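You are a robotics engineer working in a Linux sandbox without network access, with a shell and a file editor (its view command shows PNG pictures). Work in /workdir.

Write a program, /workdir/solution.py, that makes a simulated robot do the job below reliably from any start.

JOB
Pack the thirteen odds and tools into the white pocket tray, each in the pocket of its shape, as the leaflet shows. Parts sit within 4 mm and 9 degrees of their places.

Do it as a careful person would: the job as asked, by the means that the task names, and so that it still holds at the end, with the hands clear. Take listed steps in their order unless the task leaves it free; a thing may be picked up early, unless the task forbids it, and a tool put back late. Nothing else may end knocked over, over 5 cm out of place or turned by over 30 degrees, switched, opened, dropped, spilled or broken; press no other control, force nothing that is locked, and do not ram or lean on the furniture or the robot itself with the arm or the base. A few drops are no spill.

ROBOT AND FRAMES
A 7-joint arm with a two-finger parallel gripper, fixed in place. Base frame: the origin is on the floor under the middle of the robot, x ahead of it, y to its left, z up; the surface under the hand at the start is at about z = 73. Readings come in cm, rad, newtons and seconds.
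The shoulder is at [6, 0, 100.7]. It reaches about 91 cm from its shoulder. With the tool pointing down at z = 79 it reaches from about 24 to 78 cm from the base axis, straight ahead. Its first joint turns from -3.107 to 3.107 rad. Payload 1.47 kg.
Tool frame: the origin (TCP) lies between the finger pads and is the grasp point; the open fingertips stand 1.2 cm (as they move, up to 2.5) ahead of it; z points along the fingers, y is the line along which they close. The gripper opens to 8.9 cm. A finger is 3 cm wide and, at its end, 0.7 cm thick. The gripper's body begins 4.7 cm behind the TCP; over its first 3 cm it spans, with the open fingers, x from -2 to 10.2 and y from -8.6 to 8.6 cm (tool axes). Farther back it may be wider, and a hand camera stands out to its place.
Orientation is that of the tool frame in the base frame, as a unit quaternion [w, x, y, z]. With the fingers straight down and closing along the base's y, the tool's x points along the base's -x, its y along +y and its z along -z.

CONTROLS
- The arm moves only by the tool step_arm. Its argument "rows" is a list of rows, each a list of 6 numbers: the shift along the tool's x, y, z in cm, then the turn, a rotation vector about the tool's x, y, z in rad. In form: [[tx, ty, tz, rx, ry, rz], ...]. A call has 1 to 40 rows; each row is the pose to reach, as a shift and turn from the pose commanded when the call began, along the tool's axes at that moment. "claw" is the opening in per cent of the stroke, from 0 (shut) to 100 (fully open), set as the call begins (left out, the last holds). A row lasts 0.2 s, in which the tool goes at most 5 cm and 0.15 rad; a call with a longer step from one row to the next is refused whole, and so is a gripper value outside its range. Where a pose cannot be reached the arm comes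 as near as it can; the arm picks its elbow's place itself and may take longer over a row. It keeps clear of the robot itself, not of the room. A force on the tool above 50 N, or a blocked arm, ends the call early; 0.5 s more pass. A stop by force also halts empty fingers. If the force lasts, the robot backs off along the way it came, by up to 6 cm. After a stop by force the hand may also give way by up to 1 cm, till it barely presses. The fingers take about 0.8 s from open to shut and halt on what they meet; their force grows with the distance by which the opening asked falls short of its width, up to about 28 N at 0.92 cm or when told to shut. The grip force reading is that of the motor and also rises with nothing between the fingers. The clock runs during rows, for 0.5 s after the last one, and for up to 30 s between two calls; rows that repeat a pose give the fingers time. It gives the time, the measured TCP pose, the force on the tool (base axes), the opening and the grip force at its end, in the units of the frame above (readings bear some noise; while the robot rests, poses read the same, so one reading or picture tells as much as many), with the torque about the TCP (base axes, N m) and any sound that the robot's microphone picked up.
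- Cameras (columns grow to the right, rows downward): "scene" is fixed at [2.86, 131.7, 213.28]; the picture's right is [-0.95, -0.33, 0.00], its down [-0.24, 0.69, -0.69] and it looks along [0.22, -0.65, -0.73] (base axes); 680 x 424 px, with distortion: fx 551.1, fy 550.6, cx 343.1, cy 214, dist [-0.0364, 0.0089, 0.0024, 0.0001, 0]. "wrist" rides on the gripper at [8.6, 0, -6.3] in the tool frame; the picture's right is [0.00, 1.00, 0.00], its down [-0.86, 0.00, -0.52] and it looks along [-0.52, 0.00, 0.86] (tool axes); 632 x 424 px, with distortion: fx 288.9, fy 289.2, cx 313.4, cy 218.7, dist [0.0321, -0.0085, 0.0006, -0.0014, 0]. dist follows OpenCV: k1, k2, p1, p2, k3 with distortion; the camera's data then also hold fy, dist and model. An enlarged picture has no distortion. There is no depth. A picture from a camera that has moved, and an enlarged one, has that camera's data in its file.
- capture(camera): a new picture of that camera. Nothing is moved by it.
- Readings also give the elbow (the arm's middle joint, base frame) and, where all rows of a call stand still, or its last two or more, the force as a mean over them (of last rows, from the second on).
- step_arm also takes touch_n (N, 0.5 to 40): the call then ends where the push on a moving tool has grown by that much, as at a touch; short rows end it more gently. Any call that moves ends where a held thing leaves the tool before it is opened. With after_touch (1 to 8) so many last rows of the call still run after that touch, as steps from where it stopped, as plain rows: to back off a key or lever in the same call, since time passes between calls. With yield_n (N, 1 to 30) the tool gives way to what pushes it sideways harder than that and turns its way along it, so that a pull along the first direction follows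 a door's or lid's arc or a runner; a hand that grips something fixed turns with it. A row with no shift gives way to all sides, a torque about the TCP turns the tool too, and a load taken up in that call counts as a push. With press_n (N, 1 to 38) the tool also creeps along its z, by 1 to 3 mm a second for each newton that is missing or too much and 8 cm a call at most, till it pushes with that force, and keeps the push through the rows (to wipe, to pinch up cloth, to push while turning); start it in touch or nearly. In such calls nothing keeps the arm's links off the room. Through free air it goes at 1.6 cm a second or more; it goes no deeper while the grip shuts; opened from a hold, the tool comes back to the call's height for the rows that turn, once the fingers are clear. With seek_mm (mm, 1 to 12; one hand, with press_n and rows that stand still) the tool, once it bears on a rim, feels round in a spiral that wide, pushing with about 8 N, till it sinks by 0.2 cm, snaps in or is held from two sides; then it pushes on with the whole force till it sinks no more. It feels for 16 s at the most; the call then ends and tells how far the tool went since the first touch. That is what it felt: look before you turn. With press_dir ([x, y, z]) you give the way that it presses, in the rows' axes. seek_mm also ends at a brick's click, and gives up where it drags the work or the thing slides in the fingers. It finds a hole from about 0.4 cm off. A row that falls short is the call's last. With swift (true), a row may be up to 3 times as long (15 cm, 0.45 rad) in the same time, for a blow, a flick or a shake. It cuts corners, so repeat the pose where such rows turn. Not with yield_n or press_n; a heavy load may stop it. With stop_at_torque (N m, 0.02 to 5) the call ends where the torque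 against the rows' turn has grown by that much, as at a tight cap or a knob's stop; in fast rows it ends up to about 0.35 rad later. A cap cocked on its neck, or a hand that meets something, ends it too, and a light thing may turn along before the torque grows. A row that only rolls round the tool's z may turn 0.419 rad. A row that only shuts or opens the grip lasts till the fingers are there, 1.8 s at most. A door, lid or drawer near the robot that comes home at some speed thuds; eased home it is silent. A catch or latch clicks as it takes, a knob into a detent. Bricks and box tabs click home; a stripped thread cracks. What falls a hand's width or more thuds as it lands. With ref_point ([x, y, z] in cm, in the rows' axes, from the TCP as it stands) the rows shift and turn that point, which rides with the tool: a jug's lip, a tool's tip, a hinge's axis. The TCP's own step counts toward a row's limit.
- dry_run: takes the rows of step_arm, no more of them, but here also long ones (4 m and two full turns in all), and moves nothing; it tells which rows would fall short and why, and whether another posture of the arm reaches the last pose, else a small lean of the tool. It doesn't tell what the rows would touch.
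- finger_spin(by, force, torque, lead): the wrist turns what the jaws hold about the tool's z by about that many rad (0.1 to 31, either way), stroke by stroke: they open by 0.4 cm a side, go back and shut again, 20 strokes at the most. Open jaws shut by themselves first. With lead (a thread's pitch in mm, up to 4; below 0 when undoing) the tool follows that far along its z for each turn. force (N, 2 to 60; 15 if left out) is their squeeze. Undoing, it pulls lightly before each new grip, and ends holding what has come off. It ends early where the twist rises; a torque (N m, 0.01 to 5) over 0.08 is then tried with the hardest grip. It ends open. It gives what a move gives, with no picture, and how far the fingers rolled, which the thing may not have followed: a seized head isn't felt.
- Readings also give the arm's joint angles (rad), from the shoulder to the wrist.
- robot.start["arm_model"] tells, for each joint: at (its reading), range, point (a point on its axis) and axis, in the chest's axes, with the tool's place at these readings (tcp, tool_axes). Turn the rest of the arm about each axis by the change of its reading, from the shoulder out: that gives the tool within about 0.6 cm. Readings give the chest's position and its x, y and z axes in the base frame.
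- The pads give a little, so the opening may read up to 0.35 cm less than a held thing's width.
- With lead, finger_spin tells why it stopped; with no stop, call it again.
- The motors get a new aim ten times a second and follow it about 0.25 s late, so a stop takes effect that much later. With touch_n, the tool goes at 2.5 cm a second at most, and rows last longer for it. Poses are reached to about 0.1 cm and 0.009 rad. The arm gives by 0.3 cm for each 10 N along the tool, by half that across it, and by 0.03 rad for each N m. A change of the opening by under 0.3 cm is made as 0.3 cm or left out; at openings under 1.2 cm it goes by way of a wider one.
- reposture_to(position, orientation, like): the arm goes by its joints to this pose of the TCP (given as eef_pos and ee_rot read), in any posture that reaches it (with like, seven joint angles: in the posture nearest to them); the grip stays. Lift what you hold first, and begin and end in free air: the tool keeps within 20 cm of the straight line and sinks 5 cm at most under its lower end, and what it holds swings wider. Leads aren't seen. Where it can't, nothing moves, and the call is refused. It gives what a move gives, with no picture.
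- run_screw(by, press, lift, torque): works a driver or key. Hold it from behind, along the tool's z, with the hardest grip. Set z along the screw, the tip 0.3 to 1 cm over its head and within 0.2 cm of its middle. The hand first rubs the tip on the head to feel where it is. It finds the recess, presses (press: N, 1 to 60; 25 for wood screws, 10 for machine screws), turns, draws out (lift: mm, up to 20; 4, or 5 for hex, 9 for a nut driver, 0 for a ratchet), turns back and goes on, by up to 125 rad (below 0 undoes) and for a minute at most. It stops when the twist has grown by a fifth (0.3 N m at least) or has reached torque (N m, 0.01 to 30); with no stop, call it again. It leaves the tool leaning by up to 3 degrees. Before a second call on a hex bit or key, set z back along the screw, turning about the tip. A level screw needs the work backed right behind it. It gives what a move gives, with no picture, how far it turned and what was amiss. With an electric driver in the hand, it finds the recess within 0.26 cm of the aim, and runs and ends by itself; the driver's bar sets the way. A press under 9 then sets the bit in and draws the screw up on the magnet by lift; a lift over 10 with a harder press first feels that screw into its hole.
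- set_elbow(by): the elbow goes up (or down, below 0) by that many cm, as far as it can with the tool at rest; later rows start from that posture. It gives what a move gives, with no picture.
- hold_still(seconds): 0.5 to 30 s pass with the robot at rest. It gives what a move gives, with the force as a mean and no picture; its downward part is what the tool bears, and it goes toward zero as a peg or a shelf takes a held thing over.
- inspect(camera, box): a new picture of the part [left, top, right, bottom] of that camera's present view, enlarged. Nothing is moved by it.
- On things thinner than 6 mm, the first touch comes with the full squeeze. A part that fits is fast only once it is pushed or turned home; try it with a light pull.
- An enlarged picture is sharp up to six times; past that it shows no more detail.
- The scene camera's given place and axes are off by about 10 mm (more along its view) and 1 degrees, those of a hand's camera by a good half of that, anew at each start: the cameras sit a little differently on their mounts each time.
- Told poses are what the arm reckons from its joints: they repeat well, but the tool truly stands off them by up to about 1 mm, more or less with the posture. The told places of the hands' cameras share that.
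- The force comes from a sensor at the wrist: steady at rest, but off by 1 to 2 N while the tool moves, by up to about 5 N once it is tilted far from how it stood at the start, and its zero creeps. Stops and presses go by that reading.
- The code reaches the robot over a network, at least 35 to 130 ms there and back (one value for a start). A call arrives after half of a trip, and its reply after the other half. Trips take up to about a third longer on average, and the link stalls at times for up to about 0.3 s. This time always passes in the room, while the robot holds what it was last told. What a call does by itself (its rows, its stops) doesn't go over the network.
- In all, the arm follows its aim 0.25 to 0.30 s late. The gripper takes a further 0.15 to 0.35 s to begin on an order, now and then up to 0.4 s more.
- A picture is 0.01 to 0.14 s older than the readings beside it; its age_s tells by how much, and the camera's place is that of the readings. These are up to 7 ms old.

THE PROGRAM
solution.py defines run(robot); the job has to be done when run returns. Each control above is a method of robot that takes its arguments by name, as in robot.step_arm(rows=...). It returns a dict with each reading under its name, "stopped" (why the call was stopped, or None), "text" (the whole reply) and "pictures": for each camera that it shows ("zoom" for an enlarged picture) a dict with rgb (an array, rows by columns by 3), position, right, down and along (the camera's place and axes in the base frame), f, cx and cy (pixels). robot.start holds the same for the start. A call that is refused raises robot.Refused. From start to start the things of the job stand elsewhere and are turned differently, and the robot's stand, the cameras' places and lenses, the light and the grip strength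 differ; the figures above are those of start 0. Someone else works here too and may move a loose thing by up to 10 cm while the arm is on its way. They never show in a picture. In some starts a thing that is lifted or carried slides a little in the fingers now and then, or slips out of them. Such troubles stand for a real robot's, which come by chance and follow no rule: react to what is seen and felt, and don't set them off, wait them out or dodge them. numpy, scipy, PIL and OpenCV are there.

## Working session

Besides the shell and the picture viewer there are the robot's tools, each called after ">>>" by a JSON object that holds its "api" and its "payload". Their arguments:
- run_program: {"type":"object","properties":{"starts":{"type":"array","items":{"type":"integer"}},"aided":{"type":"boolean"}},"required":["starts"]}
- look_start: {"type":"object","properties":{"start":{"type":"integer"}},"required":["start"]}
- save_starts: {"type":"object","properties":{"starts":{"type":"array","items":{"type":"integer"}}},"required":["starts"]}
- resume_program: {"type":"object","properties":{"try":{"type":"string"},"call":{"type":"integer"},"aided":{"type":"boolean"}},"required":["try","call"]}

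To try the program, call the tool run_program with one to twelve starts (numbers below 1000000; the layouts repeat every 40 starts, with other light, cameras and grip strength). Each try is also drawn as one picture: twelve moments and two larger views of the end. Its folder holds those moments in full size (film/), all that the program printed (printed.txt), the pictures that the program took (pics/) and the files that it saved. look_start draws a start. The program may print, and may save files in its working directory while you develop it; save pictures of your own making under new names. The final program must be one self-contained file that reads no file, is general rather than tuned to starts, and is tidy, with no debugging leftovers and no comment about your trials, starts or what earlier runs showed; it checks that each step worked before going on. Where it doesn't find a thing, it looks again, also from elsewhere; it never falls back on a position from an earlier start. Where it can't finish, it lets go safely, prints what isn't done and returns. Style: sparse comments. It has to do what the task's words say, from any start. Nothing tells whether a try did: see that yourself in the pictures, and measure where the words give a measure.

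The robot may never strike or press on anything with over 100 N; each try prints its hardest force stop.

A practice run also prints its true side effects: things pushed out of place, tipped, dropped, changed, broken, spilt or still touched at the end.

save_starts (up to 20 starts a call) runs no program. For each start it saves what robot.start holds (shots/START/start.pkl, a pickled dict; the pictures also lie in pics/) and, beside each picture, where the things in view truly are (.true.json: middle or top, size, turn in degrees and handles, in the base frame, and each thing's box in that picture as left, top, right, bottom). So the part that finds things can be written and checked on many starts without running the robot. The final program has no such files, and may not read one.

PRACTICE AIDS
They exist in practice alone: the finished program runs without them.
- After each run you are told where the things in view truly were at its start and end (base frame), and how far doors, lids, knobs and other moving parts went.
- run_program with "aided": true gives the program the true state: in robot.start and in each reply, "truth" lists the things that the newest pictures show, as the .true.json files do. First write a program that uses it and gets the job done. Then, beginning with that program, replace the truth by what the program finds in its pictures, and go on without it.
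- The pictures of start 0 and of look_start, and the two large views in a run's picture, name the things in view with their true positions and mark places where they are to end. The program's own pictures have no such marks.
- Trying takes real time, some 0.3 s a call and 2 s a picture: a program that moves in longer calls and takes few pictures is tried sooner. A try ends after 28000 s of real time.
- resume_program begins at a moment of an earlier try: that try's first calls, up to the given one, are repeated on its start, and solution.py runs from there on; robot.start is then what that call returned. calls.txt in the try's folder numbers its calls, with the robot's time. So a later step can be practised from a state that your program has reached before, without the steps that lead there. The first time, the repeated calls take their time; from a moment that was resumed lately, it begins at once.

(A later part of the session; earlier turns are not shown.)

```bash
cd /workdir && cat src/f_job.py
```

```text
# ---------------------------------------------------------------- the job

TABLE_GUESS = 73.0
SEEN = 0.36
PATIENCE = 2400
SURVEY = ((0, 41, 0), (0.35, 38, -0.4), (0.9, 42, -0.3), (0.5, 55, 0.15),
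          (0, 57, 0.24), (-0.5, 55, 0.15), (-0.9, 42, -0.3), (-0.35, 38, -0.4))
SLIDES = ((0, 0), (0.5, 0), (1.1, 0), (0.4, 0.25), (0.4, -0.25), (0.4, 0.6), (0.4, -0.6))
NUDGES = ((0, 0), (0, 0), (0.14, 0), (-0.14, 0), (0, 0.12), (0, -0.12))


def trace(*a):
    pass


class Job:
    def __init__(self, robot):
        self.robot, self.arm, self.scene = robot, Arm(robot), Scene()
        self.held = self.grip = None
        self.sway = self.hunts = 0

    # ------------------------------------------------ getting about

    def load_points(self, opening):
        points = hand_points(round(opening, 1))
        if self.held is None:
            return points
        return np.vstack([points, apply(self.grip, self.held.part.surface[0][::2])])

    def above(self, tool, opening, level):
        """The tool raised till all that it bears is above this level."""
        return shifted(tool, UP * max(0, level - apply(tool, self.load_points(opening))[:, 2].min()))

    def route(self, goal, opening):
        """Polar corners from here to the goal: up, across at a height that clears everything, and down."""
        scene, points = self.scene, self.load_points(max(opening, self.arm.opening))
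        ends = self.arm.polar(), to_polar(goal)
        lowest = [apply(from_polar(end), points)[:, 2].min() - scene.table for end in ends]
        keep_low = self.held and all(item.T is not None for item in scene.items)
        best = None
        for height in (4.2, 6, 8.5, 11, 15)[0 if keep_low else 2:]:
            a, b = (end + np.eye(6)[2] * max(0, height - low) for end, low in zip(ends, lowest))
            for radius in (99, 56, 44):
                corners = [a] + [np.r_[end[0], radius, end[2:]] for end in (a, b) if end[1] > radius] + [b]
                poses = [T for p, q in zip(corners, corners[1:]) for T in between(p, q, 1.5, 0.12)]
                gap = min(min(scene.clearance(apply(T, points), self.held), 4 * strain(T)[0]) for T in poses)
                if any(scene.cluttered(apply(T, points)) for T in poses):
                    gap = min(gap, 0)
                if best is None or gap > best[0] + 0.2:
                    best = gap, [a] + corners + [b, ends[1]]
                if gap > 1.3:
                    return best[1]
        return best[1]

    def travel(self, goal, opening=None):
        arm = self.arm
        if np.linalg.norm(goal[:2, 3] - arm.aim[:2, 3]) < 1.2 and angle_between(goal, arm.aim) < 0.1:
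            guard = {"touch_n": 6} if self.held and goal[2, 3] < arm.aim[2, 3] else {}
            return arm.line(goal, opening=opening, **guard)
        for again in (False, True):
            if again and not self.unwind():
                break
            poses = arm.path(self.route(goal, opening or arm.opening))
            if arm.can_follow(poses):
                return arm.follow(poses, opening)
        return False

    def unwind(self):
        """Takes the arm up into free air and there into its plain posture."""
        arm = self.arm
        polar = arm.polar()
        high = np.array([polar[0], 40, self.scene.table + 35, 0, 0, 0])
        arm.rise(4)
        arm.follow(arm.path(self.route(from_polar(high + np.eye(6)[5] * np.clip(polar[5], -2, 2)), arm.opening)))
        return arm.tool[2, 3] > self.scene.table + 20 and arm.reposture(high)

    def straighten(self):
        joints = self.arm.joints
        if abs(joints[2]) > 1.5 or abs(joints[4]) > 1.3 or joints[5] < 0:
            self.unwind()
        self.arm.raise_elbow()

    def station(self, bearing, radius, lean, height=32):
        return from_polar([bearing, radius, self.scene.table + height, 0, -CAMERA_PITCH - lean, 0])

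    def station_over(self, T, height, aside=0, back=0):
        bearing, radius = to_polar(T)[:2]
        near = np.clip(radius, 34 + back, 60)
        return self.station(bearing + aside / near, near - back, max(-0.55, (radius - near) / 45 - 0.28), height)

    def look(self, box=None):
        view = self.arm.look(box)
        self.mark_known(view)
        return view

    def mark_known(self, view):
        view.known[:] = 0
        if self.scene.leaflet is not None:
            view.cover(view.known, apply(self.scene.leaflet, LEAFLET.points))
        view.cover(view.known, apply(self.scene.tray, TRAY_BULK.points))
        view.odds_cache.clear()

    def zoom(self, view, points):
        uv = view.project(points)
        half = np.clip(np.abs(uv - uv.mean(0)).max(0) + 15, view.size / 11, view.size / 2)
        middle = np.clip(uv.mean(0), half, view.size - half)
        return self.look([*(middle - half), *(middle + half)])

    def look_twice(self, view):
        """This view and one from beside it, so that heights can be told."""
        arm, scene = self.arm, self.scene
        level = self.above(arm.aim, arm.opening, scene.table + 8.5)
        goals = [shifted(level, 8 * side * unit(arm.aim[:3, 1] * (1, 1, 0))) for side in (1, -1)]
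        goal = min(goals, key=lambda T: scene.room_cost(T, arm.opening) + posture_cost(T)
                   + 0.01 * np.linalg.norm((T - scene.tray)[:2, 3]))
        poses = straight(arm.aim, level, 2) + straight(level, goal, 2)
        if scene.room_cost(goal, arm.opening) < np.inf and arm.can_follow(poses) and arm.follow(poses):
            return [view, self.look()]
        return [view]

    # ------------------------------------------------ the first look round

    def survey(self):
        arm, scene = self.arm, self.scene
        start = [View(picture) for picture in self.robot.start["pictures"].values()]
        scene.tray = upright(best_tray(find_tray(view, TABLE_GUESS) for view in start).T, TABLE_GUESS)
        high = arm.polar()
        high[1:3] = min(high[1], 45), max(high[2], scene.table + 31)
        arm.follow(arm.path([high]), STROKE, settle=0)
        self.straighten()
        views = self.look_round(to_polar(scene.tray)[0])
        fit = best_tray(find_tray(view, scene.table) for view in views[::4])
        if fit.support < 0.5:
            views += self.look_round(-to_polar(scene.tray)[0])
            fit = best_tray(find_tray(view, scene.table) for view in views)
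        if fit.support < 0.5:
            return False
        scene.tray = upright(fit.T, scene.table)
        close = self.calibrate(views)
        if not close:
            return False
        for view in views + close:
            view.pose = view.told @ arm.fix
        arm.gain = white_balance(views + close, scene.tray)
        trace('gain', arm.gain.round(3))
        for view in views + close:
            view.balance(arm.gain)
            self.mark_known(view)
        scene.leaflet = find_leaflet(views, scene.tray)
        for view in views + close:
            self.mark_known(view)
        parts = dict.fromkeys(item.part for item in scene.items)
        self.assign([lead for part in parts for view in views for lead in self.scan(view, part)], scene.items)
        for view in close:
            self.refresh([view])
        rating, _, T = max((lead for view in views for lead in self.scan(view, AERIAL)),
                           key=lambda lead: lead[0], default=(0, None, None))
        scene.aerial = T if rating > SEEN - 0.04 else None
        trace('aerial', round(rating, 2), T is not None and T[:3, 3].round(1))
        for item in scene.items:
            if item.T is None:
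                self.hunt(item, fallen=False)
        scene.map_table(views)
        return True

    def look_round(self, bearing):
        views = []
        for turn, radius, lean in SURVEY:
            self.arm.follow(self.arm.path([to_polar(self.station(bearing + turn, radius, lean))]))
            if not views:
                self.arm.raise_elbow()
            views.append(self.arm.look())
        return views

    def calibrate(self, views):
        """Learns how the camera really sits on the hand from four views of the tray; returns them if it did."""
        arm, scene = self.arm, self.scene
        for tolerance in (0.25, 0.25, 0.35, 0.5):
            bearing, radius = to_polar(scene.tray)[:2]
            close = []
            for twist, height, lean in ((-2.2, 14, 0), (-1.1, 18, 0.3), (1.1, 18, 0.3), (2.2, 14, 0)):
                T = from_polar([bearing, radius - 2, scene.table + height, 0, 0, twist]) @ pose(turn=(0, lean, 0))
                arm.follow(arm.path([to_polar(T)]))
                close.append(arm.look())
            fits = [(view, tray_near(view, scene.tray)) for view in views + close]
            sightings = [(view, fit.T) for view, fit in fits if fit.support > 0.6 and fit.seen > 180]
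            if sum(view in close for view, _ in sightings) >= 3:
                arm.fix, scene.tray, left = calibrate(sightings, scene.tray)
                arm.mount = frame(*np.mean([inv(view.reading) @ view.told for view in close], 0)[:3].T)
                trace('calibrated', arm.fix[:3, 3].round(2), scene.tray[:3, 3].round(2), left.round(2))
                if np.sort(left)[-2] < tolerance:
                    return close
            arm.follow(arm.path([to_polar(self.station(bearing, radius - 6, 0))]))
            views = [arm.look()]
            scene.tray = upright(find_tray(views[0], scene.table).T, scene.table)

    def scan(self, view, part, fallen=False):
        """Looks for the part all over the picture; gives leads as (rating, part, pose)."""
        scene, tumbles = self.scene, UPRIGHT + part.tumbles() * fallen
        centre = view.on_level([view.centre], scene.table)[0]
        things = scene.things() + [(TRAY_BULK, scene.tray)]
        fits = search(view, part, scene.table, centre, 42, things, tumbles)
        if fallen:
            fits += search_propped(view, part, scene.table, centre, 42, things)
            fits += [fit for fit in search_tray(view, part, scene.tray, scene.things())
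                     if scene.over_tray(apply(fit.T, part.middle), 3)]
        return [(fit.rating * min(1, fit.visible + 0.2), part, fit.T) for fit in fits]

    def assign(self, leads, items, least=SEEN):
        """Gives the best leads to those of the items that are lost."""
        scene = self.scene
        for rating, part, T in sorted(leads, key=lambda lead: -lead[0]):
            middle = apply(T, part.middle)
            item = next((item for item in items if item.part is part and item.T is None), None)
            if (item and np.linalg.norm(middle - scene.tray[:3, 3]) < 62 and vacant(middle, scene.things())
                    and rating > least + 0.25 * item.times_misled(T)):
                item.put(T, rating > 0.6)
                trace('found', item.name, round(rating, 2), middle.round(1), T[2, :3].round(1))

    # ------------------------------------------------ keeping track

    def sight_tray(self, views):
        """Brings the tray's pose up to date. None if too little of it shows, False if it isn't where it was."""
        scene = self.scene
        fit = fit_pose(views, TRAY, scene.tray, (0.5, 0.5, 0.08, 0.004, 0.004, 0.05), 0.35, scene.things())
        if fit.seen < 60:
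            return None
        if fit.support < 0.5:
            trace('tray lost', round(fit.support, 2), fit.seen)
            return False
        scene.move_tray(upright(fit.T, scene.table))
        return fit

    def regain_tray(self):
        scene = self.scene
        for aside, back in ((0, 0), (12, 6), (-12, 6)):
            self.travel(self.station_over(scene.tray, 24, aside, back))
            view = self.arm.look()
            if self.held:
                view.cover(view.blind, apply(view.tool @ self.grip, self.held.part.points))
            fit = find_tray(view, scene.table, scene.load())
            trace('tray again', round(fit.support, 2), fit.seen, (fit.T - scene.tray)[:3, 3].round(1))
            if fit.support > 0.5:
                scene.move_tray(upright(fit.T, scene.table))
                return True
        return False

    def sight(self, views, item, thorough):
        """The best fit of the item where it should be, or else near there; None if it can't be seen from here."""
        scene, part, view = self.scene, item.part, views[0]
        things = scene.things(item) + [(TRAY_BULK, scene.tray)]
        mask = masked(view, things, apply(item.T, part.middle))
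        if judge(view, part, Fit(item.T), mask).visible < 0.5:
            return None
        plain = [view.without(TRAY.rims(scene.tray)) for view in views] if scene.near_tray(item) else views
        fit = (fit_in_depth(plain, part, item.T, things) if len(views) > 1
               else fit_pose(plain, part, item.T, LYING, 0.4, things))
        fit.rating = max(judge(view, part, fit, mask).rating, 0.8 * fit.support * item.sure)
        if fit.rating > SEEN + 0.1:
            return fit
        fits = search(view, part, scene.table, item.T[:3, 3], 15, things, UPRIGHT + part.tumbles() * thorough)
        if len(views) > 1:
            leads = search_propped(view, part, scene.table, item.T[:3, 3], 15, things)
            leads += search_tray(view, part, scene.tray, scene.things(item)) if scene.near_tray(item) else []
            leads.sort(key=lambda lead: -lead.rating)
            fits += [judge(view, part, fit_in_depth(plain, part, lead.T, things), mask) for lead in leads[:2]]
        return max([fit] + fits, key=lambda fit: fit.rating)

    def refresh(self, views, first=None):
        """Checks the tray and the loose parts near the hand; the first counts as lost if it isn't there."""
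        scene = self.scene
        if self.sight_tray(views) is False:
            self.regain_tray()
            return False
        for item in sorted(scene.items, key=lambda item: item is not first):
            if item.T is None or item.packed or item is self.held:
                continue
            if item is not first and np.linalg.norm((item.T - views[0].tool)[:2, 3]) > 24:
                continue
            fit = self.sight(views if item is first else views[:1], item, item is first)
            trace('sight', item.name, fit and (round(fit.rating, 2), round(fit.support, 2), round(fit.visible, 2), (fit.T - item.T)[:3, 3].round(2))) if item is first or fit and (fit.rating < SEEN + 0.1 or np.linalg.norm((fit.T - item.T)[:3, 3]) > 1) else 0
            if fit and fit.rating > SEEN - 0.1 * (item.sure and np.linalg.norm((fit.T - item.T)[:3, 3]) < 0.5):
                item.update(fit.T, item.sure or item is first)
            elif item is first:
                item.lose()
        return True

    def look_closely(self, item, view):
        """Reads from an enlarged picture which way up and round the part is, if that is open. True if it did."""
        def marks_show(T):
            return part.marks and T[2, 2] > 0.9 and top_shown(view, part, T, things) > 0

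        part, things = item.part, self.scene.things(item) + [(TRAY_BULK, self.scene.tray)]
        ends = not item.ends_read and any(top_shown(view, part, T, things) > 0.4 for T in part.twins(item.T))
< truncated lines 297-386 >
...            move, low = None, False
            elif item.T is None or len(views) > 1 and self.accept(item, views[-1]):
                return None
            elif np.linalg.norm((item.T - planned)[:3, 3]) > 4:
                move, low, stuck = None, False, False
            elif (self.look_closely(item, views[-1]) or move is None
                  or np.linalg.norm((item.T - planned)[:3, 3]) > 1 or angle_between(item.T, planned) > 0.15
                  or not low and self.note_roll(item, views[0])):
                move, low = None, False
            elif item.roll and not scene.propped(item) and self.drag(item, tipping=True):
                return None
            elif scene.pick_cost(item, item.T, move)[0] == np.inf:
                move, low = None, True
            elif low:
                return move
            else:
                low = True
        return None

    def note_roll(self, item, view):
        """Reads whether the screwdriver has rolled, unless that can't be put right; True if this is news."""
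        before = item.roll
        item.roll = read_roll(view, item.T) if item.part is SCREWDRIVER and item.times_rolled < 8 else 0
        item.times_rolled += item.roll != 0
        return bool(item.roll) != bool(before)

    def drag(self, item, tipping):
        """Draws the part a little way, or tips it over, with the shut fingertips; False if there is no way to."""
        arm = self.arm
        for tool, way in self.scene.drags(item, arm.aim, tipping)[:6]:
            if self.travel(shifted(tool, 2 * UP), 0):
                trace('drag', item.name, way.round(1))
                if arm.line(shifted(tool, -0.8 * UP), step=0.3, touch_n=3):
                    item.lose()  # the fingertips met nothing
                else:
                    down = (-arm.aim[2, :3]).tolist()
                    arm.line(shifted(arm.aim, way), step=0.25, press_n=4, press_dir=down, touch_n=15)
                arm.rise(7)
                item.T, item.roll = None, 0
                return True
        return False

    def take(self, item, move):
        """Goes down and grips; True if the fingers then hold the part."""
        arm = self.arm
        pick = move.pick(item.T)
        arm.line(shifted(pick, UP * (arm.aim - pick)[2, 3]), settle=0)
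        down = arm.line(pick, step=0.4, touch_n=5)
        if not down and (arm.tool - pick)[2, 3] < 0.5:
            down = arm.rise(0.15)
        trace('down', down, (arm.tool - pick)[:3, 3].round(2))
        if down:
            arm.grip(0)
            arm.slipped_at = None
            trace('gripped', arm.opening, move.width)
            least = min(move.width, np.ptp(item.part.body, axis=1) @ np.abs(move.hand[:3, 1]))
            if least - 0.55 < arm.opening < move.width + 0.4:
                move.width = min(move.width, arm.opening + 0.2)
                self.sight_grip(self.look(), item, move)
                return True
            arm.grip(move.opening)
        self.back_off(item)
        return False

    def sight_grip(self, view, item, move):
        """Notes how the part sits in the fingers, which have centred it and turned it into line."""
        part, pads = item.part, pad_frame(view.tool, move.width)
        T = view.tool @ inv(move.hand)
        off = apply(move.swung(item.T), part.middle) - apply(T, part.middle)
        T = shifted(T, off - pads[:3, 1] * (off @ pads[:3, 1]))
        turn, lean = np.abs(move.skew)
        spread = (0.08 + 0.3 * turn + lean, 0.03, 0.04 + lean, 0.004, 0.005 + 0.2 * lean, 0.005)
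        fit = fit_pose([view], part, T, spread, 0.2 + 0.3 * turn + lean, base=pads)
        trace('in hand', round(fit.support, 2), fit.seen, (fit.T - T)[:3, 3].round(2), turn_of(fit.T @ inv(T)).round(3))
        self.held, self.grip = item, inv(view.tool) @ (fit.T if fit.support > 0.4 else T)
        self.sway = np.linalg.norm(view.tool[:2, 2])

    def back_off(self, item):
        level = max(apply(item.T, item.part.points)[:, 2].max() + 1.5, self.scene.table + 8.5)
        self.arm.line(self.above(self.arm.aim, self.arm.opening, level), step=1.2)

    # ------------------------------------------------ setting it down

    def holds(self, move):
        return self.arm.opening > move.width - 0.7 and self.arm.slipped_at is None

    def sight_held(self, view):
        """Checks whether the part has sunk in the fingers, or swung round the pads."""
        part, T, pads = self.held.part, view.tool @ self.grip, pad_frame(view.tool, self.arm.opening)
        aside = 0.03 + 0.3 * (self.sway + np.linalg.norm(view.tool[:2, 2]))
        best = fit_pose([view], part, T, (0.03, 0.02, 0.02, 0.003, 0.005, 0.003), 0.1).support
        trace('held', round(best, 2))
        for drop, pitch in SLIDES:
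            if best > (0.42 if pitch else 0.75):
                break
            guess = pads @ pose((0, 0, -drop), (0, pitch, 0)) @ inv(pads) @ T
            spread = (aside + 0.2, 0.015, 0.4, 0.003, 0.12, 0.003) if pitch else (aside, 0.015, 0.4, 0.003, 0.015, 0.003)
            fit = fit_pose([view], part, guess, spread, 0.3, base=pads)
            sunk = (apply(T, part.middle) - apply(fit.T, part.middle))[2]
            if fit.support > best + 0.25 or fit.support > best + 0.1 and sunk > 0.12 and not pitch:
                best, self.grip = fit.support, inv(view.tool) @ fit.T
                trace('  slid', round(best, 2), (apply(inv(pads) @ fit.T, part.middle) - apply(inv(pads) @ T, part.middle)).round(2), turn_of(inv(pads) @ fit.T @ inv(T) @ pads).round(3))
        self.held.T = self.held.last = view.tool @ self.grip

    def deliver(self, item, move):
        """Carries the part over its target, lines it up by sight and lowers it; True if it went down all the way."""
        arm, scene = self.arm, self.scene
        floor = scene.table + TRAY_TOP if move.home else apply(move.target, item.part.points)[:, 2].min()
        nudges, gap = list(NUDGES), 2.0 if all(other.T is not None for other in scene.items) else 6.0
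        goal, unseen = scene.target(move) @ inv(self.grip), 0
        for _ in range(14):
            arrived = self.travel(self.above(goal, move.width, floor + gap))
            if not self.holds(move) or not nudges or arm.stopped:
                return False
            view = self.look()
            self.sight_held(view)
            tray = self.sight_tray([view])
            if move.home and not tray:
                unseen += 1
                if not self.regain_tray() or unseen > 2:
                    return False
                goal, gap = scene.target(move) @ inv(self.grip), 2.0
                continue
            target = tray.T @ move.target if move.home else move.target
            goal = target @ inv(self.grip)
            raised = scene.headroom(goal, move.width, move.home)
            if posture_cost(goal) + scene.place_cost(item, goal, move, 0.2) == np.inf:
                trace('no room', round(raised, 2))
                return False
            miss = np.linalg.norm(apply(target - item.T, item.part.points)[:, :2], axis=1).max()
            trace('line up', round(miss, 2), round(tray.support, 2) if tray else tray)
            if not arrived or miss > 0.3 or gap > 1:
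                gap = 0.5 if miss < 1.5 else 2.0
                continue
            end = shifted(goal, np.r_[(goal[:2, :2] @ nudges.pop(0)), raised])
            arm.line(self.above(end, move.width, floor + 0.4), settle=1)
            arm.line(end, step=0.14, touch_n=4)
            short = (arm.tool - end)[2, 3]
            trace('lowered', round(short, 2), bool(arm.stopped), 'to seat', round(raised, 2), (arm.tool - end)[:2, 3].round(2))
            item.T = item.last = arm.tool @ self.grip
            entered = item.part.depth - raised - short
            if not move.home or entered > (0.2 if short < 0.35 else 0.45 * item.part.depth):
                return self.holds(move)
        return False

    def set_down(self, item, move, origin):
        """Puts a part that can't be delivered back where it lay, or failing that straight down."""
        arm = self.arm
        if not self.deliver(item, Move(move.hand, move.width, move.skew, origin)) and self.holds(move):
            below = shifted(arm.aim, np.r_[(origin @ move.hand - arm.aim)[:2, 3], -99])
            goal = self.above(below, move.width, self.scene.table)
            self.travel(shifted(goal, 4 * UP))
            arm.line(shifted(arm.aim, UP * (goal - arm.aim)[2, 3]), step=0.3, touch_n=3)
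            item.T = item.last = arm.tool @ self.grip

    def accept(self, item, view):
        """Counts the part as packed if it lies in its pocket, the right way round."""
        scene = self.scene
        if scene.is_home(item):
            self.look_closely(item, view)
        item.packed = scene.is_home(item) and item.ends_read and (item.marks_read or not item.part.marks)
        if item.packed:
            item.T = item.last = scene.seat(item)
        return item.packed

    def seated(self, views, item):
        """Whether the pictures show the part home in its pocket; if not, notes where it is."""
        scene, part = self.scene, item.part
        seat, things = scene.seat(item), scene.things(item) + [(TRAY_BULK, scene.tray)]

        def rated(prior, spread, reach):
            fit = fit_pose(views, part, prior, spread, reach, things)
            middle, floor = apply(fit.T, part.middle), scene.table + TRAY_TOP
            best = max(judge(view, part, fit, masked(view, things, middle), floor).rating for view in views)
            return best, settle(part, fit.T)

        rating, T = rated(seat, SEATED, 0.25)
        trace('seated', item.name, round(rating, 2), (T - seat)[:3, 3].round(2))
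        for lift in (0, 0.5, 1) if rating < 0.5 else ():
            other = rated(shifted(seat, lift * part.depth * UP), ASKEW, 0.5)
            if other[0] > max(rating + 0.1, 0.48):
                rating, T = other
                trace('  askew', round(rating, 2), (T - seat)[:3, 3].round(2), turn_of(inv(seat) @ T).round(2))
        item.T = item.last = T
        if rating > 0.4:
            return self.accept(item, views[-1])
        item.T, item.packed = None, False
        return False

    def check(self, item):
        views = self.look_twice(self.look())
        if self.sight_tray(views) is False and self.regain_tray():
            views = self.look_twice(self.look())
        return self.seated(views, item)

    def leave_edge(self, item):
        """Takes a part that stood by the table's edge inward before it goes up, so that it can't fall to the floor."""
        arm, scene = self.arm, self.scene
        if scene.propped(item) or any(other.T is None for other in scene.items):
            return
        low = shifted(arm.aim, 1.2 * UP)
        way = scene.way_inward(item, low, self.load_points(arm.opening))
        if way is not None:
            trace('inward', item.name, way.round(1))
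            poses = straight(arm.aim, low, 1.2) + [low] + straight(low, shifted(low, way), 2)
            if arm.can_follow(poses):
                arm.follow(poses, settle=0)

    def carry(self, item, move):
        """Takes the part to its target, lets go, and sees what became of it."""
        arm, origin = self.arm, move.swung(item.T)
        self.leave_edge(item)
        delivered = self.holds(move) and self.deliver(item, move)
        if not delivered and self.holds(move):
            item.failed_picks.append(origin @ move.hand)
            self.set_down(item, move, origin)
        slipped = not self.holds(move)
        self.held = None
        if slipped:
            trace('slipped', item.name)
            item.T = item.last = (arm.tool if arm.slipped_at is None else arm.slipped_at) @ self.grip
        if slipped or origin[2, 2] < 0.9:
            item.doubt()
        item.marks_read &= item.part.kind != "drum"  # a round part may have turned between the pads
        item.blank_faces = [(item.T @ inv(origin))[:3, :3] @ normal for normal in item.blank_faces]
        arm.grip(move.width + 1.0)
        self.back_off(item)
        if move.home and (delivered or np.linalg.norm((item.T - self.scene.target(move))[:2, 3]) < 2):
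            self.check(item)
        elif slipped:
            item.T = None

    def pack(self, item):
        vain_hunts = 0
        for _ in range(14):
            if item.packed or vain_hunts == 2 or self.arm.clock > PATIENCE:
                return
            self.straighten()
            if item.T is None and not self.hunt(item):
                vain_hunts += 1
            elif move := self.close_in(item):
                if self.take(item, move):
                    self.carry(item, move)
                else:
                    item.failed_picks.append(move.pick(item.T))

    def inspect(self):
        """Looks over the packed tray once more."""
        self.straighten()
        for _ in range(2):
            views = []
            for aside in (-6, 6):
                self.travel(self.station_over(self.scene.tray, 18, aside), STROKE)
                views.append(self.look())
            if self.sight_tray(views) or not self.regain_tray():
                break
        for item in self.scene.items:
            if item.packed:
                self.seated(views, item)

    def let_go(self):
        """Sets down whatever the fingers hold, straight below them, and lifts the hand clear."""
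        arm, item = self.arm, self.held
        if item:
            goal = self.above(shifted(arm.aim, -99 * UP), arm.opening, self.scene.table)
            arm.line(goal, step=0.3, touch_n=3)
            arm.grip(min(arm.opening + 1.2, STROKE))
            item.T, item.last, self.held = None, arm.tool @ self.grip, None
        arm.line(self.above(arm.aim, arm.opening, self.scene.table + 12), step=1.2)

    def attempt(self, step, *items):
        """Runs a step; if it breaks off, says why and leaves the hand empty and clear."""
        try:
            return step(*items)
        except (self.robot.Refused, ArithmeticError, LookupError, TypeError, ValueError) as error:
            trace('BROKE', __import__('traceback').format_exc())
            print(f"Broke off: {step.__name__}", *(item.name for item in items), f"({error})")
            if self.scene.tray is not None:
                self.let_go()

    def run(self):
        items = self.scene.items
        if not (self.attempt(self.survey) or self.attempt(self.survey)):
            print("Not done: the tray can't be made out, so nothing is packed.")
            return
        for _ in range(3):
            for item in items:
                self.attempt(self.pack, item)
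            self.attempt(self.inspect)
            if all(item.packed for item in items) or self.arm.clock > PATIENCE:
                break
        if left := [item.name for item in items if not item.packed]:
            print("Not done:", ", ".join(left))


def run(robot):
    Job(robot).run()
```

```bash
cd /workdir && ./build.sh dev && sed -n 1,200p src/c_vision.py && cat dev/t_bal.py dev/t_bal_show.py
```

```text
# ---------------------------------------------------------------- pictures

class View:
    """One picture and its camera. fix is the camera's true pose in the frame that the robot reports."""

    def __init__(self, picture, fix=None, gain=1.0):
        self.rgb = np.ascontiguousarray(picture["rgb"][..., :3])
        self.balance(gain)
        self.size = np.array(self.rgb.shape[1::-1])
        self.f = float(picture["f"])
        self.focal = np.array([self.f, picture.get("fy", self.f)])
        self.centre = np.array([picture["cx"], picture["cy"]])
        self.dist = np.array(picture.get("dist", np.zeros(5)), float)
        self.told = frame(picture["right"], picture["down"], picture["along"], picture["position"])
        self.pose = self.told if fix is None else self.told @ fix
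        self.blind = np.zeros(self.rgb.shape[:2], np.uint8)
        self.known = np.zeros_like(self.blind)
        self.odds_cache = {}

    def balance(self, gain):
        """Scales the colour channels; one that is at its limit stays the brightest."""
        rgb = self.rgb * np.float32(gain)
        self.smooth = cv2.GaussianBlur(np.where(self.rgb > 252, rgb.max(2, keepdims=True), rgb), (0, 0), 0.7)

    @property
    def eye(self):
        return self.pose[:3, 3]

    def project(self, points):
        local = (np.asarray(points) - self.eye) @ self.pose[:3, :3]
        depth = np.maximum(local[..., 2], 0.5)
        x, y = np.clip(local[..., 0] / depth, -9, 9), np.clip(local[..., 1] / depth, -9, 9)
        if self.dist.any():
            k1, k2, p1, p2, k3 = self.dist
            r = np.minimum(x * x + y * y, 2.5)
            gain = 1 + r * (k1 + r * (k2 + r * k3))
            x, y = (x * gain + 2 * p1 * x * y + p2 * (r + 2 * x * x), y * gain + p1 * (r + 2 * y * y) + 2 * p2 * x * y)
        return np.stack([x, y], -1) * self.focal + self.centre

    def on_level(self, pixels, z):
        """Where these pixels' rays meet the level z."""
        flat = (np.array(pixels, float).reshape(-1, 1, 2) - self.centre) / self.focal
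        flat = cv2.undistortPoints(flat, np.eye(3), self.dist).reshape(-1, 2)
        rays = np.column_stack([flat, np.ones(len(flat))]) @ self.pose[:3, :3].T
        return self.eye + rays * ((z - self.eye[2]) / np.minimum(rays[:, 2], -0.05))[:, None]

    def pick(self, image, uv):
        col = np.clip(uv[..., 0] + 0.5, 0, self.size[0] - 1).astype(int)
        row = np.clip(uv[..., 1] + 0.5, 0, self.size[1] - 1).astype(int)
        return image[row, col]

    def sees(self, uv):
        return ((uv > 2) & (uv < self.size - 3)).all(-1) & (self.pick(self.blind, uv) == 0)

    def sample(self, uv, image=None):
        uv = uv.astype(np.float32)
        return cv2.remap(self.smooth if image is None else image, uv[..., 0], uv[..., 1], cv2.INTER_LINEAR,
                         borderMode=cv2.BORDER_REPLICATE)

    def cover(self, mask, points):
        hull = cv2.convexHull(np.clip(self.project(points), -3000, 3000).astype(np.int32))
        cv2.fillConvexPoly(mask, hull, 1)

    def without(self, loops):
        """A copy that is blind to these closed lines."""
        view = copy.copy(self)
        view.blind = self.blind.copy()
        lines = [np.linspace(loop, np.roll(loop, -1, 0), 6, axis=1).reshape(-1, 3) for loop in loops]
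        cv2.polylines(view.blind, [(16 * self.project(line)).astype(np.int32) for line in lines], True, 1, 3, shift=4)
        return view

    def against(self, ground):
        """A copy in which colours have to stand out from the pixels of this mask."""
        view = copy.copy(self)
        view.known, view.odds_cache = 1 - ground, {}
        return view

    def cells(self):
        return colour_cell(self.smooth).astype(np.int16)

    def odds(self, colour, lit=0.5):
        """For each colour cell, the log odds that it shows this material rather than just anything in the picture."""
        if not self.odds_cache:
            common = np.bincount(self.cells[(self.blind | self.known) == 0], minlength=np.prod(CELLS))
            self.odds_cache["common"] = blur_cells(np.float32(common / max(common.sum(), 1))) + 0.05 / len(common)
        if (colour, lit) not in self.odds_cache:
            share = np.clip(lit, 0.04, 0.96)
            table = np.log(np.array([1 - share, share]) @ PALETTE[colour] / self.odds_cache["common"] + 1e-9)
            self.odds_cache[colour, lit] = np.float32(np.clip(table, -3, 3))
        return self.odds_cache[colour, lit]


def hidden(eye, points, things, grow=0.1):
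    """Which points lie behind one of these (shape, pose) pairs."""
    out = np.zeros(len(points), bool)
    rays = points - eye
    for shape, T in things:
        to_middle = apply(T, shape.middle) - eye
        near = np.linalg.norm(np.cross(unit(rays), to_middle), axis=1) < shape.radius + grow
        if near.any():
            out[near] |= shape.cast(apply(inv(T), eye), rays[near] @ T[:3, :3], grow)[0] < 1
    return out


def find_edges(view, uv, normal, reach, colours=None):
    """Looks along each normal for an edge: between the given colours, or else from dark to bright."""
    s = np.arange(-np.ceil(reach) - 2, np.ceil(reach) + 2.1, 0.5)
    line = uv[:, None] + s[:, None] * normal[:, None]
    rgb = view.sample(line)
    step = rgb[:, 4:] - rgb[:, :-4]
    level = (rgb[:, 4:] + rgb[:, :-4]).mean(2) / 2
    size = np.maximum(step.min(2), 0) * 1.7 if colours is None else np.linalg.norm(step, axis=2)
    strength = size / np.sqrt(level + 30) * 11
    worth = np.log(np.minimum(strength, 70) + 1e-3) - 0.5 * (s[2:-2] / (0.7 * reach)) ** 2
    fits = np.zeros_like(size)
    if colours is None:
        bright = rgb.min(2)
        fits = -6 * np.maximum(0, 0.9 - bright[:, 4:] / (bright[:, len(s) // 2:].max(1, keepdims=True) + 1))
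    else:
        for own, sign in ((0, -1), (1, 1)):
            for colour in set(colours[own]) - {-1}:
                rows = colours[own] == colour
                inner, outer = (view.odds(colour)[view.pick(view.cells, line[rows, 2:-2] + k * sign * normal[rows, None])]
                                for k in (2.0, -2.5))
                fits[rows] += 0.35 * np.minimum(inner, 1) + 0.25 * np.clip(inner - outer, -2, 3)
    worth += fits
    worth[:, 1:-1][(size[:, 1:-1] < size[:, 2:]) | (size[:, 1:-1] < size[:, :-2])] = -99
    k = worth[:, 1:-1].argmax(1) + 1
    i = np.arange(len(k))
    a, b, c = size[i, k - 1], size[i, k], size[i, k + 1]
    offset = s[k + 2] + 0.25 * np.clip((a - c) / np.minimum(a - 2 * b + c, -1e-6), -1, 1)
    found = uv + offset[:, None] * normal
    weight = np.clip((strength[i, k] - 7) / 18, 0, 1) * np.clip(1 + fits[i, k], 0, 1) * (worth[i, k] > -50)
    return found, weight * view.sees(found)


class Fit:
    """A pose, the share of its visible outline that the pictures bear out, and how many points of it show."""

    def __init__(self, T, support=0.0, seen=0):
        self.T, self.support, self.seen = T, support, seen
        self.rating = self.visible = 0.0


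def match_outline(view, model, T, reach, things):
    """The model's visible outline points, each with its normal in the picture, the edge found there and its trust."""
    local, across, colours = model.outline(apply(inv(T), view.eye), view.f, 420)
    points = apply(T, local)
    uv = view.project(points)
    keep = view.sees(uv)
    keep[keep] = ~hidden(view.eye, points[keep], things)
    if keep.sum() < 8:
        return None
    points, uv, across = points[keep], uv[keep], across[keep] @ T[:3, :3].T
    normal = unit(view.project(points + 0.02 * across) - uv)
    if colours is None:
        along = unit(view.project(points + 0.02 * np.cross(across, T[:3, 2])) - uv)
        normal = unit(normal - along * (normal * along).sum(1, keepdims=True))
    return local[keep], normal, *find_edges(view, uv, normal, reach, None if colours is None else colours[:, keep])


def fit_pose(views, model, prior, spread, reach, things=(), base=None):
    """Moves a model onto the edges in these pictures. spread: the shifts and turns to expect, in the frame base."""
    middle = apply(prior, model.middle)
    base = pose(middle) if base is None else base
    spin = np.r_[0, 0, 0, base[:3, :3].T @ prior[:3, :3] @ model.axis]
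    firm = np.diag(1 / np.array(spread, float) ** 2) + 1e5 * np.outer(spin, spin)
    scales = np.array([view.f / np.linalg.norm(middle - view.eye) for view in views])
    finest = np.maximum(1.6, 0.035 * scales)
    widest = np.maximum(reach * scales, finest)
    count = 2 + int(np.log(widest / finest).max() / 0.4)
    x = np.zeros(6)

    def placed(x):
        return base @ pose(x[:3], x[3:]) @ inv(base) @ prior

    def misses(x):
        return np.concatenate([((views[k].project(apply(placed(x), local)) - found) * normal).sum(1)
                               for k, (local, normal, found, _) in matches.items()])

    for reaches in [*np.geomspace(widest, finest, count), finest]:
        matches = {k: match for k, view in enumerate(views)
                   if (match := match_outline(view, model, placed(x), reaches[k], things))}
        if not matches:
            return Fit(placed(x))
        source = np.concatenate([np.full(len(match[0]), k) for k, match in matches.items()])
        trust = np.concatenate([match[3] for match in matches.values()])
        miss = misses(x)
        slope = np.column_stack([(misses(x + d) - miss) / 1e-4 for d in np.eye(6) * 1e-4])
        noise = (np.maximum(0.5, 0.02 * scales[source]) * np.maximum(1, np.sqrt(np.bincount(source) / 60))[source])
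        step = np.zeros(6)
        for _ in range(4):
            weight = trust / (1 + ((miss + slope @ step) / (0.35 * reaches[source])) ** 2) ** 2 / noise ** 2
            step = -np.linalg.solve(slope.T @ (slope * weight[:, None]) + firm, slope.T @ (weight * miss) + firm @ x)
        x = x + step
    close = np.exp(-0.5 * (misses(x) / (0.55 * finest[source])) ** 2)
    return Fit(placed(x), float((np.minimum(1, 2 * trust) * close).mean()), len(source))
"""ratings of true and false leads in the survey, and of near sightings, by colour treatment"""
import sys,os; sys.path.insert(0,'/workdir/dev')
from data import *
from multiprocessing import Pool
def runs():
    R={}
    for run in sorted(os.listdir('runs')):
        if int(run[:3])>=24 and run.split('start')[-1].isdigit() and os.path.exists(f'runs/{run}/log.pkl'):
            R[int(run.split('start')[1])]=run
    return list(R.values())
def prepare(run):
    L=log(run); E=[e for e in L if 'tool' in e]
    ns=[e['n'] for e in L if any(st[0]=='refresh' for st in e.get('steps',()))]
    if not ns or len(E)<30 or not any(t[0]=='calibrated' for e in L[:45] for t in e.get('trace',())): return None
    sc=scene_at(L,ns[0]); fix=E[14]['fix']; tr={}
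    for e in E[:12]:
        for t in e['out'].get('truth') or (): tr[(t['name'],round(t['centre'][0]),round(t['centre'][1]))]=t
    if not tr: return None
    views=[view_of(run,e,fix) for e in E[:12]]
    return L,sc,views,[(NAMES[t['name']],tpose(t)) for t in tr.values() if t['name'] in NAMES],white_balance(views,sc.tray)
def near(run,L,gain):
    out=[]
    for e in L:
        for name,args,before,after in e.get('steps',()):
            if name=='refresh' and len(args)>1 and args[1] and 'tool' in e and e['call']=='capture':
                part=ITEM[args[1]]; T=after['items'][args[1]][0]
                ts=[t for t in e['out'].get('truth') or () if NAMES.get(t['name']) is part and t['tilt']<3 and np.linalg.norm(np.array(t['centre'])-e['tool'][:3,3])<16 and t['foot_top_z'][0]<73.3]
                if not ts: continue
                v=view_of(run,e); v.balance(gain); j=job_at(L,e['n']); j.mark_known(v)
                it=[i for i in j.scene.items if i.name==args[1]][0]; things=j.scene.things(it)+[(TRAY_BULK,j.scene.tray)]
                fit=fit_pose([v],part,tpose(ts[0]),LYING,0.4,things)
                judge(v,part,fit,masked(v,things,apply(fit.T,part.middle)))
                if fit.visible>0.5: out.append((NAME[part],fit.rating))
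    return out
def one(a):
    run,modes=a; p=prepare(run)
    if not p: return None
    L,sc,views,true,gain=p; R={}
    j=Job.__new__(Job); j.scene=sc
    for it in sc.items: it.T=None
    for mode in modes:
        g=np.ones(3) if mode=='raw' else gain*float(mode.lstrip('n'))
        far={}
        for P in set(ITEM.values()) if mode[0]!='n' else ():
            if not far:
                for v in views[:8]: v.balance(g); v.__dict__.pop('cells',None); j.mark_known(v)
            leads=[l for v in views[:8] for l in j.scan(v,P)]
            mids=[(Q,apply(T,Q.middle)) for Q,T in true]
            good=[max([r for r,_,T in leads if np.linalg.norm(apply(T,P.middle)-m)<1],default=0) for Q,m in mids if Q is P]
            bad=max([r for r,_,T in leads if all(np.linalg.norm(apply(T,P.middle)-m)>2 for Q,m in mids if Q is P) and np.linalg.norm((T-sc.tray)[:2,3])<62],default=0)
            if good: far[NAME[P]]=(min(good),bad)
        R[mode]=far,near(run,L,g)
    return run,gain,R
if __name__=='__main__':
    rs=runs()
    with Pool(2) as p: res=[x for x in p.imap(one,[(r,sys.argv[2:]) for r in rs]) if x]
    pickle.dump(res,open(sys.argv[1],'wb'))
import sys,pickle,numpy as np
res={}
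for f in sys.argv[1:]:
    for run,g,R in pickle.load(open(f,'rb')): res.setdefault(run,{}).update({f[5:-4]+':'+k:v for k,v in R.items()})
modes=list(next(iter(res.values()))); print(len(res),'runs;  far true min/5%/median, false max | near min/5%/median')
names=sorted({n for R in res.values() for m in R.values() for n,_ in m[1]})
for n in names:
    for m in modes:
        far=np.array([R[m][0][n] for R in res.values() if n in R[m][0]]); nr=[r for R in res.values() for k,r in R[m][1] if k==n]
        print(f'{n:12}{m:10}',(' '.join('%.2f'%v for v in (*np.percentile(far[:,0],[0,5,50]),far[:,1].max()))+' beaten %d'%(far[:,1]>far[:,0]).sum()) if len(far) else '','|',' '.join('%.2f'%v for v in np.percentile(nr,[0,5,50])))
```

>>> {"api": "run_program", "payload": {"starts": [328,208,236,209,216], "aided": true}}

```text
start 328: the program ran to its end; ended at 515 s after 387 calls; force stops 0; side effects: none; picture: runs/052_start328/film.png
truly, at the start (base frame, cm): white pocket tray middle [43.5, 35.0, 74.1], turned -45.0 degrees; green screwdriver middle [25.0, 54.9, 74.2], turned -54.0 degrees; short red brush middle [68.4, 13.2, 73.9], turned 46.0 degrees; blue marker middle [53.9, 47.8, 74.0], turned 122.0 degrees; porcelain fuse holder middle [53.3, 9.0, 74.2], turned 168.0 degrees; orange timer middle [64.3, 36.7, 74.5], turned 30.0 degrees; round black buzzer middle [60.1, 21.7, 74.0], turned 114.0 degrees; white phone charger middle [15.4, 52.6, 74.4], turned 168.0 degrees; yellow transformer middle [75.6, 24.9, 74.8], turned -28.0 degrees; dark red scent bottle middle [42.7, 60.5, 76.4], turned -21.0 degrees; teal block battery middle [19.3, 32.9, 75.4], turned 50.0 degrees; tall blue capacitor middle [12.2, 46.1, 75.1], turned 172.0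 degrees; tall blue capacitor middle [30.9, 23.4, 75.1], turned 77.0 degrees; round silver motor middle [33.1, 60.7, 75.6], turned -52.0 degrees; stub aerial middle [3.2, 62.6, 76.5], turned -45.0 degrees; brass thumb nut middle [-7.4, 64.7, 73.7], turned -45.0 degrees
truly, at the end (base frame, cm): white pocket tray middle [43.5, 35.0, 74.1], turned -45.0 degrees; green screwdriver middle [33.5, 33.4, 75.1], turned -45.0 degrees; short red brush middle [45.6, 27.3, 75.3], turned -45.0 degrees; blue marker middle [35.4, 37.6, 75.3], turned -45.0 degrees; porcelain fuse holder middle [44.5, 22.5, 75.2], turned 135.0 degrees; orange timer middle [36.7, 43.6, 75.6], turned 45.0 degrees; round black buzzer middle [41.7, 38.3, 75.2], turned 111.0 degrees; white phone charger middle [47.2, 33.1, 75.4], turned -45.0 degrees; yellow transformer middle [52.3, 28.0, 75.7], turned -45.0 degrees; dark red scent bottle middle [41.1, 48.1, 77.0], turned -45.0 degrees; teal block battery middle [45.1, 43.9, 76.0], turned 45.0 degrees; tall blue capacitor middle [48.7, 40.1, 75.7], turned 133.0 degrees; tall blue capacitor middle [52.4, 36.7, 75.7], turned 133.0 degrees; round silver motor middle [56.7, 32.4, 76.2], turned -53.0 degrees; leaflet middle [60.2, 62.3, 86.3], turned -45.0 degrees
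cpu 43 calls 387

start 208: the program ran to its end; ended at 484 s after 388 calls; force stops 0; side effects: none; picture: runs/052_start208/film.png
truly, at the start (base frame, cm): white pocket tray middle [43.5, 35.0, 74.1], turned -45.0 degrees; green screwdriver middle [25.0, 54.9, 74.2], turned -54.0 degrees; short red brush middle [68.4, 13.2, 73.9], turned 46.0 degrees; blue marker middle [53.9, 47.8, 74.0], turned 122.0 degrees; porcelain fuse holder middle [53.3, 9.0, 74.2], turned 168.0 degrees; orange timer middle [64.3, 36.7, 74.5], turned 30.0 degrees; round black buzzer middle [60.1, 21.7, 74.0], turned 114.0 degrees; white phone charger middle [15.4, 52.6, 74.4], turned 168.0 degrees; yellow transformer middle [75.6, 24.9, 74.8], turned -28.0 degrees; dark red scent bottle middle [42.7, 60.5, 76.4], turned -21.0 degrees; teal block battery middle [19.3, 32.9, 75.4], turned 50.0 degrees; tall blue capacitor middle [12.2, 46.1, 75.1], turned 172.0 degrees; tall blue capacitor middle [30.9, 23.4, 75.1], turned 77.0 degrees; round silver motor middle [33.1, 60.7, 75.6], turned -52.0 degrees
truly, at the end (base frame, cm): white pocket tray middle [43.5, 35.0, 74.1], turned -45.0 degrees; green screwdriver middle [33.6, 33.4, 75.2], turned -45.0 degrees; short red brush middle [45.5, 27.3, 75.3], turned -45.0 degrees; blue marker middle [35.5, 37.5, 75.3], turned -45.0 degrees; porcelain fuse holder middle [44.5, 22.5, 75.2], turned 135.0 degrees; orange timer middle [36.7, 43.5, 75.6], turned 45.0 degrees; round black buzzer middle [42.0, 38.4, 75.2], turned 114.0 degrees; white phone charger middle [47.2, 33.0, 75.4], turned -45.0 degrees; yellow transformer middle [52.2, 27.9, 75.7], turned -45.0 degrees; dark red scent bottle middle [41.0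, 48.1, 77.0], turned -45.0 degrees; teal block battery middle [45.2, 43.8, 76.0], turned 45.0 degrees; tall blue capacitor middle [48.7, 40.1, 75.7], turned 133.0 degrees; tall blue capacitor middle [52.4, 36.7, 75.7], turned 134.0 degrees; round silver motor middle [56.6, 32.4, 76.2], turned -52.0 degrees; leaflet middle [60.2, 62.3, 86.3], turned -45.0 degrees
cpu 44 calls 388

start 236: the program ran to its end; ended at 520 s after 390 calls; force stops 0; side effects: none; picture: runs/052_start236/film.png
truly, at the start (base frame, cm): white pocket tray middle [54.1, 24.4, 74.1], turned -45.0 degrees; green screwdriver middle [21.9, 42.1, 74.2], turned -157.0 degrees; short red brush middle [86.7, 11.1, 73.9], turned -102.0 degrees; blue marker middle [42.1, 60.3, 74.0], turned 28.0 degrees; porcelain fuse holder middle [55.9, -4.0, 74.2], turned 158.0 degrees; orange timer middle [70.1, -5.1, 74.5], turned 159.0 degrees; round black buzzer middle [80.2, 23.8, 74.0], turned 166.0 degrees; white phone charger middle [45.4, 10.6, 74.4], turned 109.0 degrees; yellow transformer middle [75.5, 7.6, 74.8], turned 100.0 degrees; dark red scent bottle middle [30.5, 24.2, 76.4], turned 109.0 degrees; teal block battery middle [34.1, 35.0, 75.4], turned -164.0 degrees; tall blue capacitor middle [72.6, 31.7, 75.1], turned -71.0 degrees; tall blue capacitor middle [63.2, 5.8, 75.1], turned -49.0 degrees; round silver motor middle [45.0, 51.2, 75.6], turned -45.0 degrees
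truly, at the end (base frame, cm): white pocket tray middle [54.1, 24.4, 74.1], turned -45.0 degrees; green screwdriver middle [44.1, 22.9, 75.1], turned -45.0 degrees; short red brush middle [56.2, 16.5, 75.3], turned -45.0 degrees; blue marker middle [46.0, 26.9, 75.3], turned -45.0 degrees; porcelain fuse holder middle [55.1, 11.8, 75.2], turned 135.0 degrees; orange timer middle [47.3, 32.9, 75.6], turned 165.0 degrees; round black buzzer middle [52.6, 27.7, 75.2], turned 166.0 degrees; white phone charger middle [57.9, 22.5, 75.4], turned -45.0 degrees; yellow transformer middle [62.9, 17.3, 75.7], turned 135.0 degrees; dark red scent bottle middle [51.6, 37.5, 77.0], turned 135.0 degrees; teal block battery middle [55.8, 33.3, 76.0], turned 45.0 degrees; tall blue capacitor middle [59.4, 29.7, 75.7], turned -44.0 degrees; tall blue capacitor middle [63.1, 25.9, 75.7], turned -47.0 degrees; round silver motor middle [67.3, 21.7, 76.2], turned -45.0 degrees; leaflet middle [76.4, 51.6, 86.3], turned -44.0 degrees
cpu 44 calls 390

start 209: the program ran to its end; ended at 515 s after 403 calls; force stops 0; side effects: none; picture: runs/052_start209/film.png
truly, at the start (base frame, cm): white pocket tray middle [43.6, 35.2, 74.1], turned -51.0 degrees; green screwdriver middle [29.8, 70.2, 74.2], turned 46.0 degrees; short red brush middle [56.3, 7.2, 73.9], turned -140.0 degrees; blue marker middle [27.0, 51.9, 74.0], turned 178.0 degrees; porcelain fuse holder middle [56.5, 17.8, 74.2], turned 50.0 degrees; orange timer middle [62.1, 2.0, 74.5], turned -177.0 degrees; round black buzzer middle [65.0, 26.3, 74.0], turned -159.0 degrees; white phone charger middle [22.0, 32.9, 74.4], turned 47.0 degrees; yellow transformer middle [44.4, 11.6, 74.8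], turned -61.0 degrees; dark red scent bottle middle [16.7, 59.0, 76.4], turned 78.0 degrees; teal block battery middle [38.7, 59.3, 75.4], turned -154.0 degrees; tall blue capacitor middle [34.8, 65.7, 75.1], turned 6.0 degrees; tall blue capacitor middle [38.3, 16.5, 75.1], turned 102.0 degrees; round silver motor middle [30.5, 22.0, 75.6], turned -46.0 degrees; stub aerial middle [3.2, 62.6, 76.5], turned -45.0 degrees
truly, at the end (base frame, cm): white pocket tray middle [43.6, 35.2, 74.1], turned -51.0 degrees; green screwdriver middle [33.3, 34.7, 75.1], turned -51.0 degrees; short red brush middle [44.9, 27.3, 75.3], turned -51.0 degrees; blue marker middle [35.7, 38.4, 75.3], turned -51.0 degrees; porcelain fuse holder middle [43.3, 22.7, 75.2], turned 129.0 degrees; orange timer middle [37.6, 44.4, 75.6], turned -140.0 degrees; round black buzzer middle [42.4, 38.7, 75.2], turned -150.0 degrees; white phone charger middle [47.0, 33.0, 75.4], turned -50.0 degrees; yellow transformer middle [51.7, 27.3, 75.7], turned -51.0 degrees; dark red scent bottle middle [42.3, 48.5, 77.0], turned 129.0 degrees; teal block battery middle [46.1, 43.9, 76.0], turned 40.0 degrees; tall blue capacitor middle [49.4, 39.9, 75.7], turned -54.0 degrees; tall blue capacitor middle [52.7, 36.0, 75.7], turned 127.0 degrees; round silver motor middle [56.5, 31.3, 76.2], turned -57.0 degrees; leaflet middle [70.0, 54.6, 86.3], turned -34.0 degrees
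cpu 44 calls 403

start 216: the program ran to its end; ended at 540 s after 390 calls; force stops 0; side effects: none; picture: runs/052_start216/film.png
truly, at the start (base frame, cm): white pocket tray middle [42.4, 32.0, 74.1], turned -124.0 degrees; green screwdriver middle [31.9, 62.4, 74.2], turned 17.0 degrees; short red brush middle [85.5, 19.0, 73.9], turned -122.0 degrees; blue marker middle [55.4, 48.4, 74.0], turned 138.0 degrees; porcelain fuse holder middle [68.3, 1.2, 74.2], turned -119.0 degrees; orange timer middle [63.6, 11.6, 74.5], turned -30.0 degrees; round black buzzer middle [66.1, 20.2, 74.0], turned -121.0 degrees; white phone charger middle [26.1, 41.0, 74.4], turned -38.0 degrees; yellow transformer middle [50.1, 8.8, 74.8], turned 7.0 degrees; dark red scent bottle middle [13.8, 52.1, 76.4], turned -110.0 degrees; teal block battery middle [34.3, 49.2, 75.4], turned 115.0 degrees; tall blue capacitor middle [15.2, 41.2, 75.1], turned 114.0 degrees; tall blue capacitor middle [58.3, 15.6, 75.1], turned -36.0 degrees; round silver motor middle [19.4, 34.1, 75.6], turned 83.0 degrees
truly, at the end (base frame, cm): white pocket tray middle [42.4, 32.0, 74.1], turned -124.0 degrees; green screwdriver middle [39.0, 41.4, 75.1], turned -124.0 degrees; short red brush middle [35.0, 28.5, 75.3], turned -125.0 degrees; blue marker middle [43.4, 40.4, 75.3], turned -124.0 degrees; porcelain fuse holder middle [30.4, 28.8, 75.2], turned -124.0 degrees; orange timer middle [49.4, 40.3, 75.6], turned -39.0 degrees; round black buzzer middle [45.4, 34.1, 75.2], turned -125.0 degrees; white phone charger middle [41.1, 28.1, 75.4], turned -124.0 degrees; yellow transformer middle [37.2, 22.1, 75.7], turned 56.0 degrees; dark red scent bottle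 middle [54.8, 37.0, 77.0], turned -124.0 degrees; teal block battery middle [51.5, 32.2, 76.0], turned -35.0 degrees; tall blue capacitor middle [45.5, 23.5, 75.7], turned 55.0 degrees; tall blue capacitor middle [48.6, 27.8, 75.7], turned -125.0 degrees; round silver motor middle [42.2, 18.6, 76.2], turned 79.0 degrees; leaflet middle [71.2, 54.2, 86.3], turned -51.0 degrees; stub aerial middle [6.7, 59.0, 76.5], turned -45.0 degrees
cpu 44 calls 390
```

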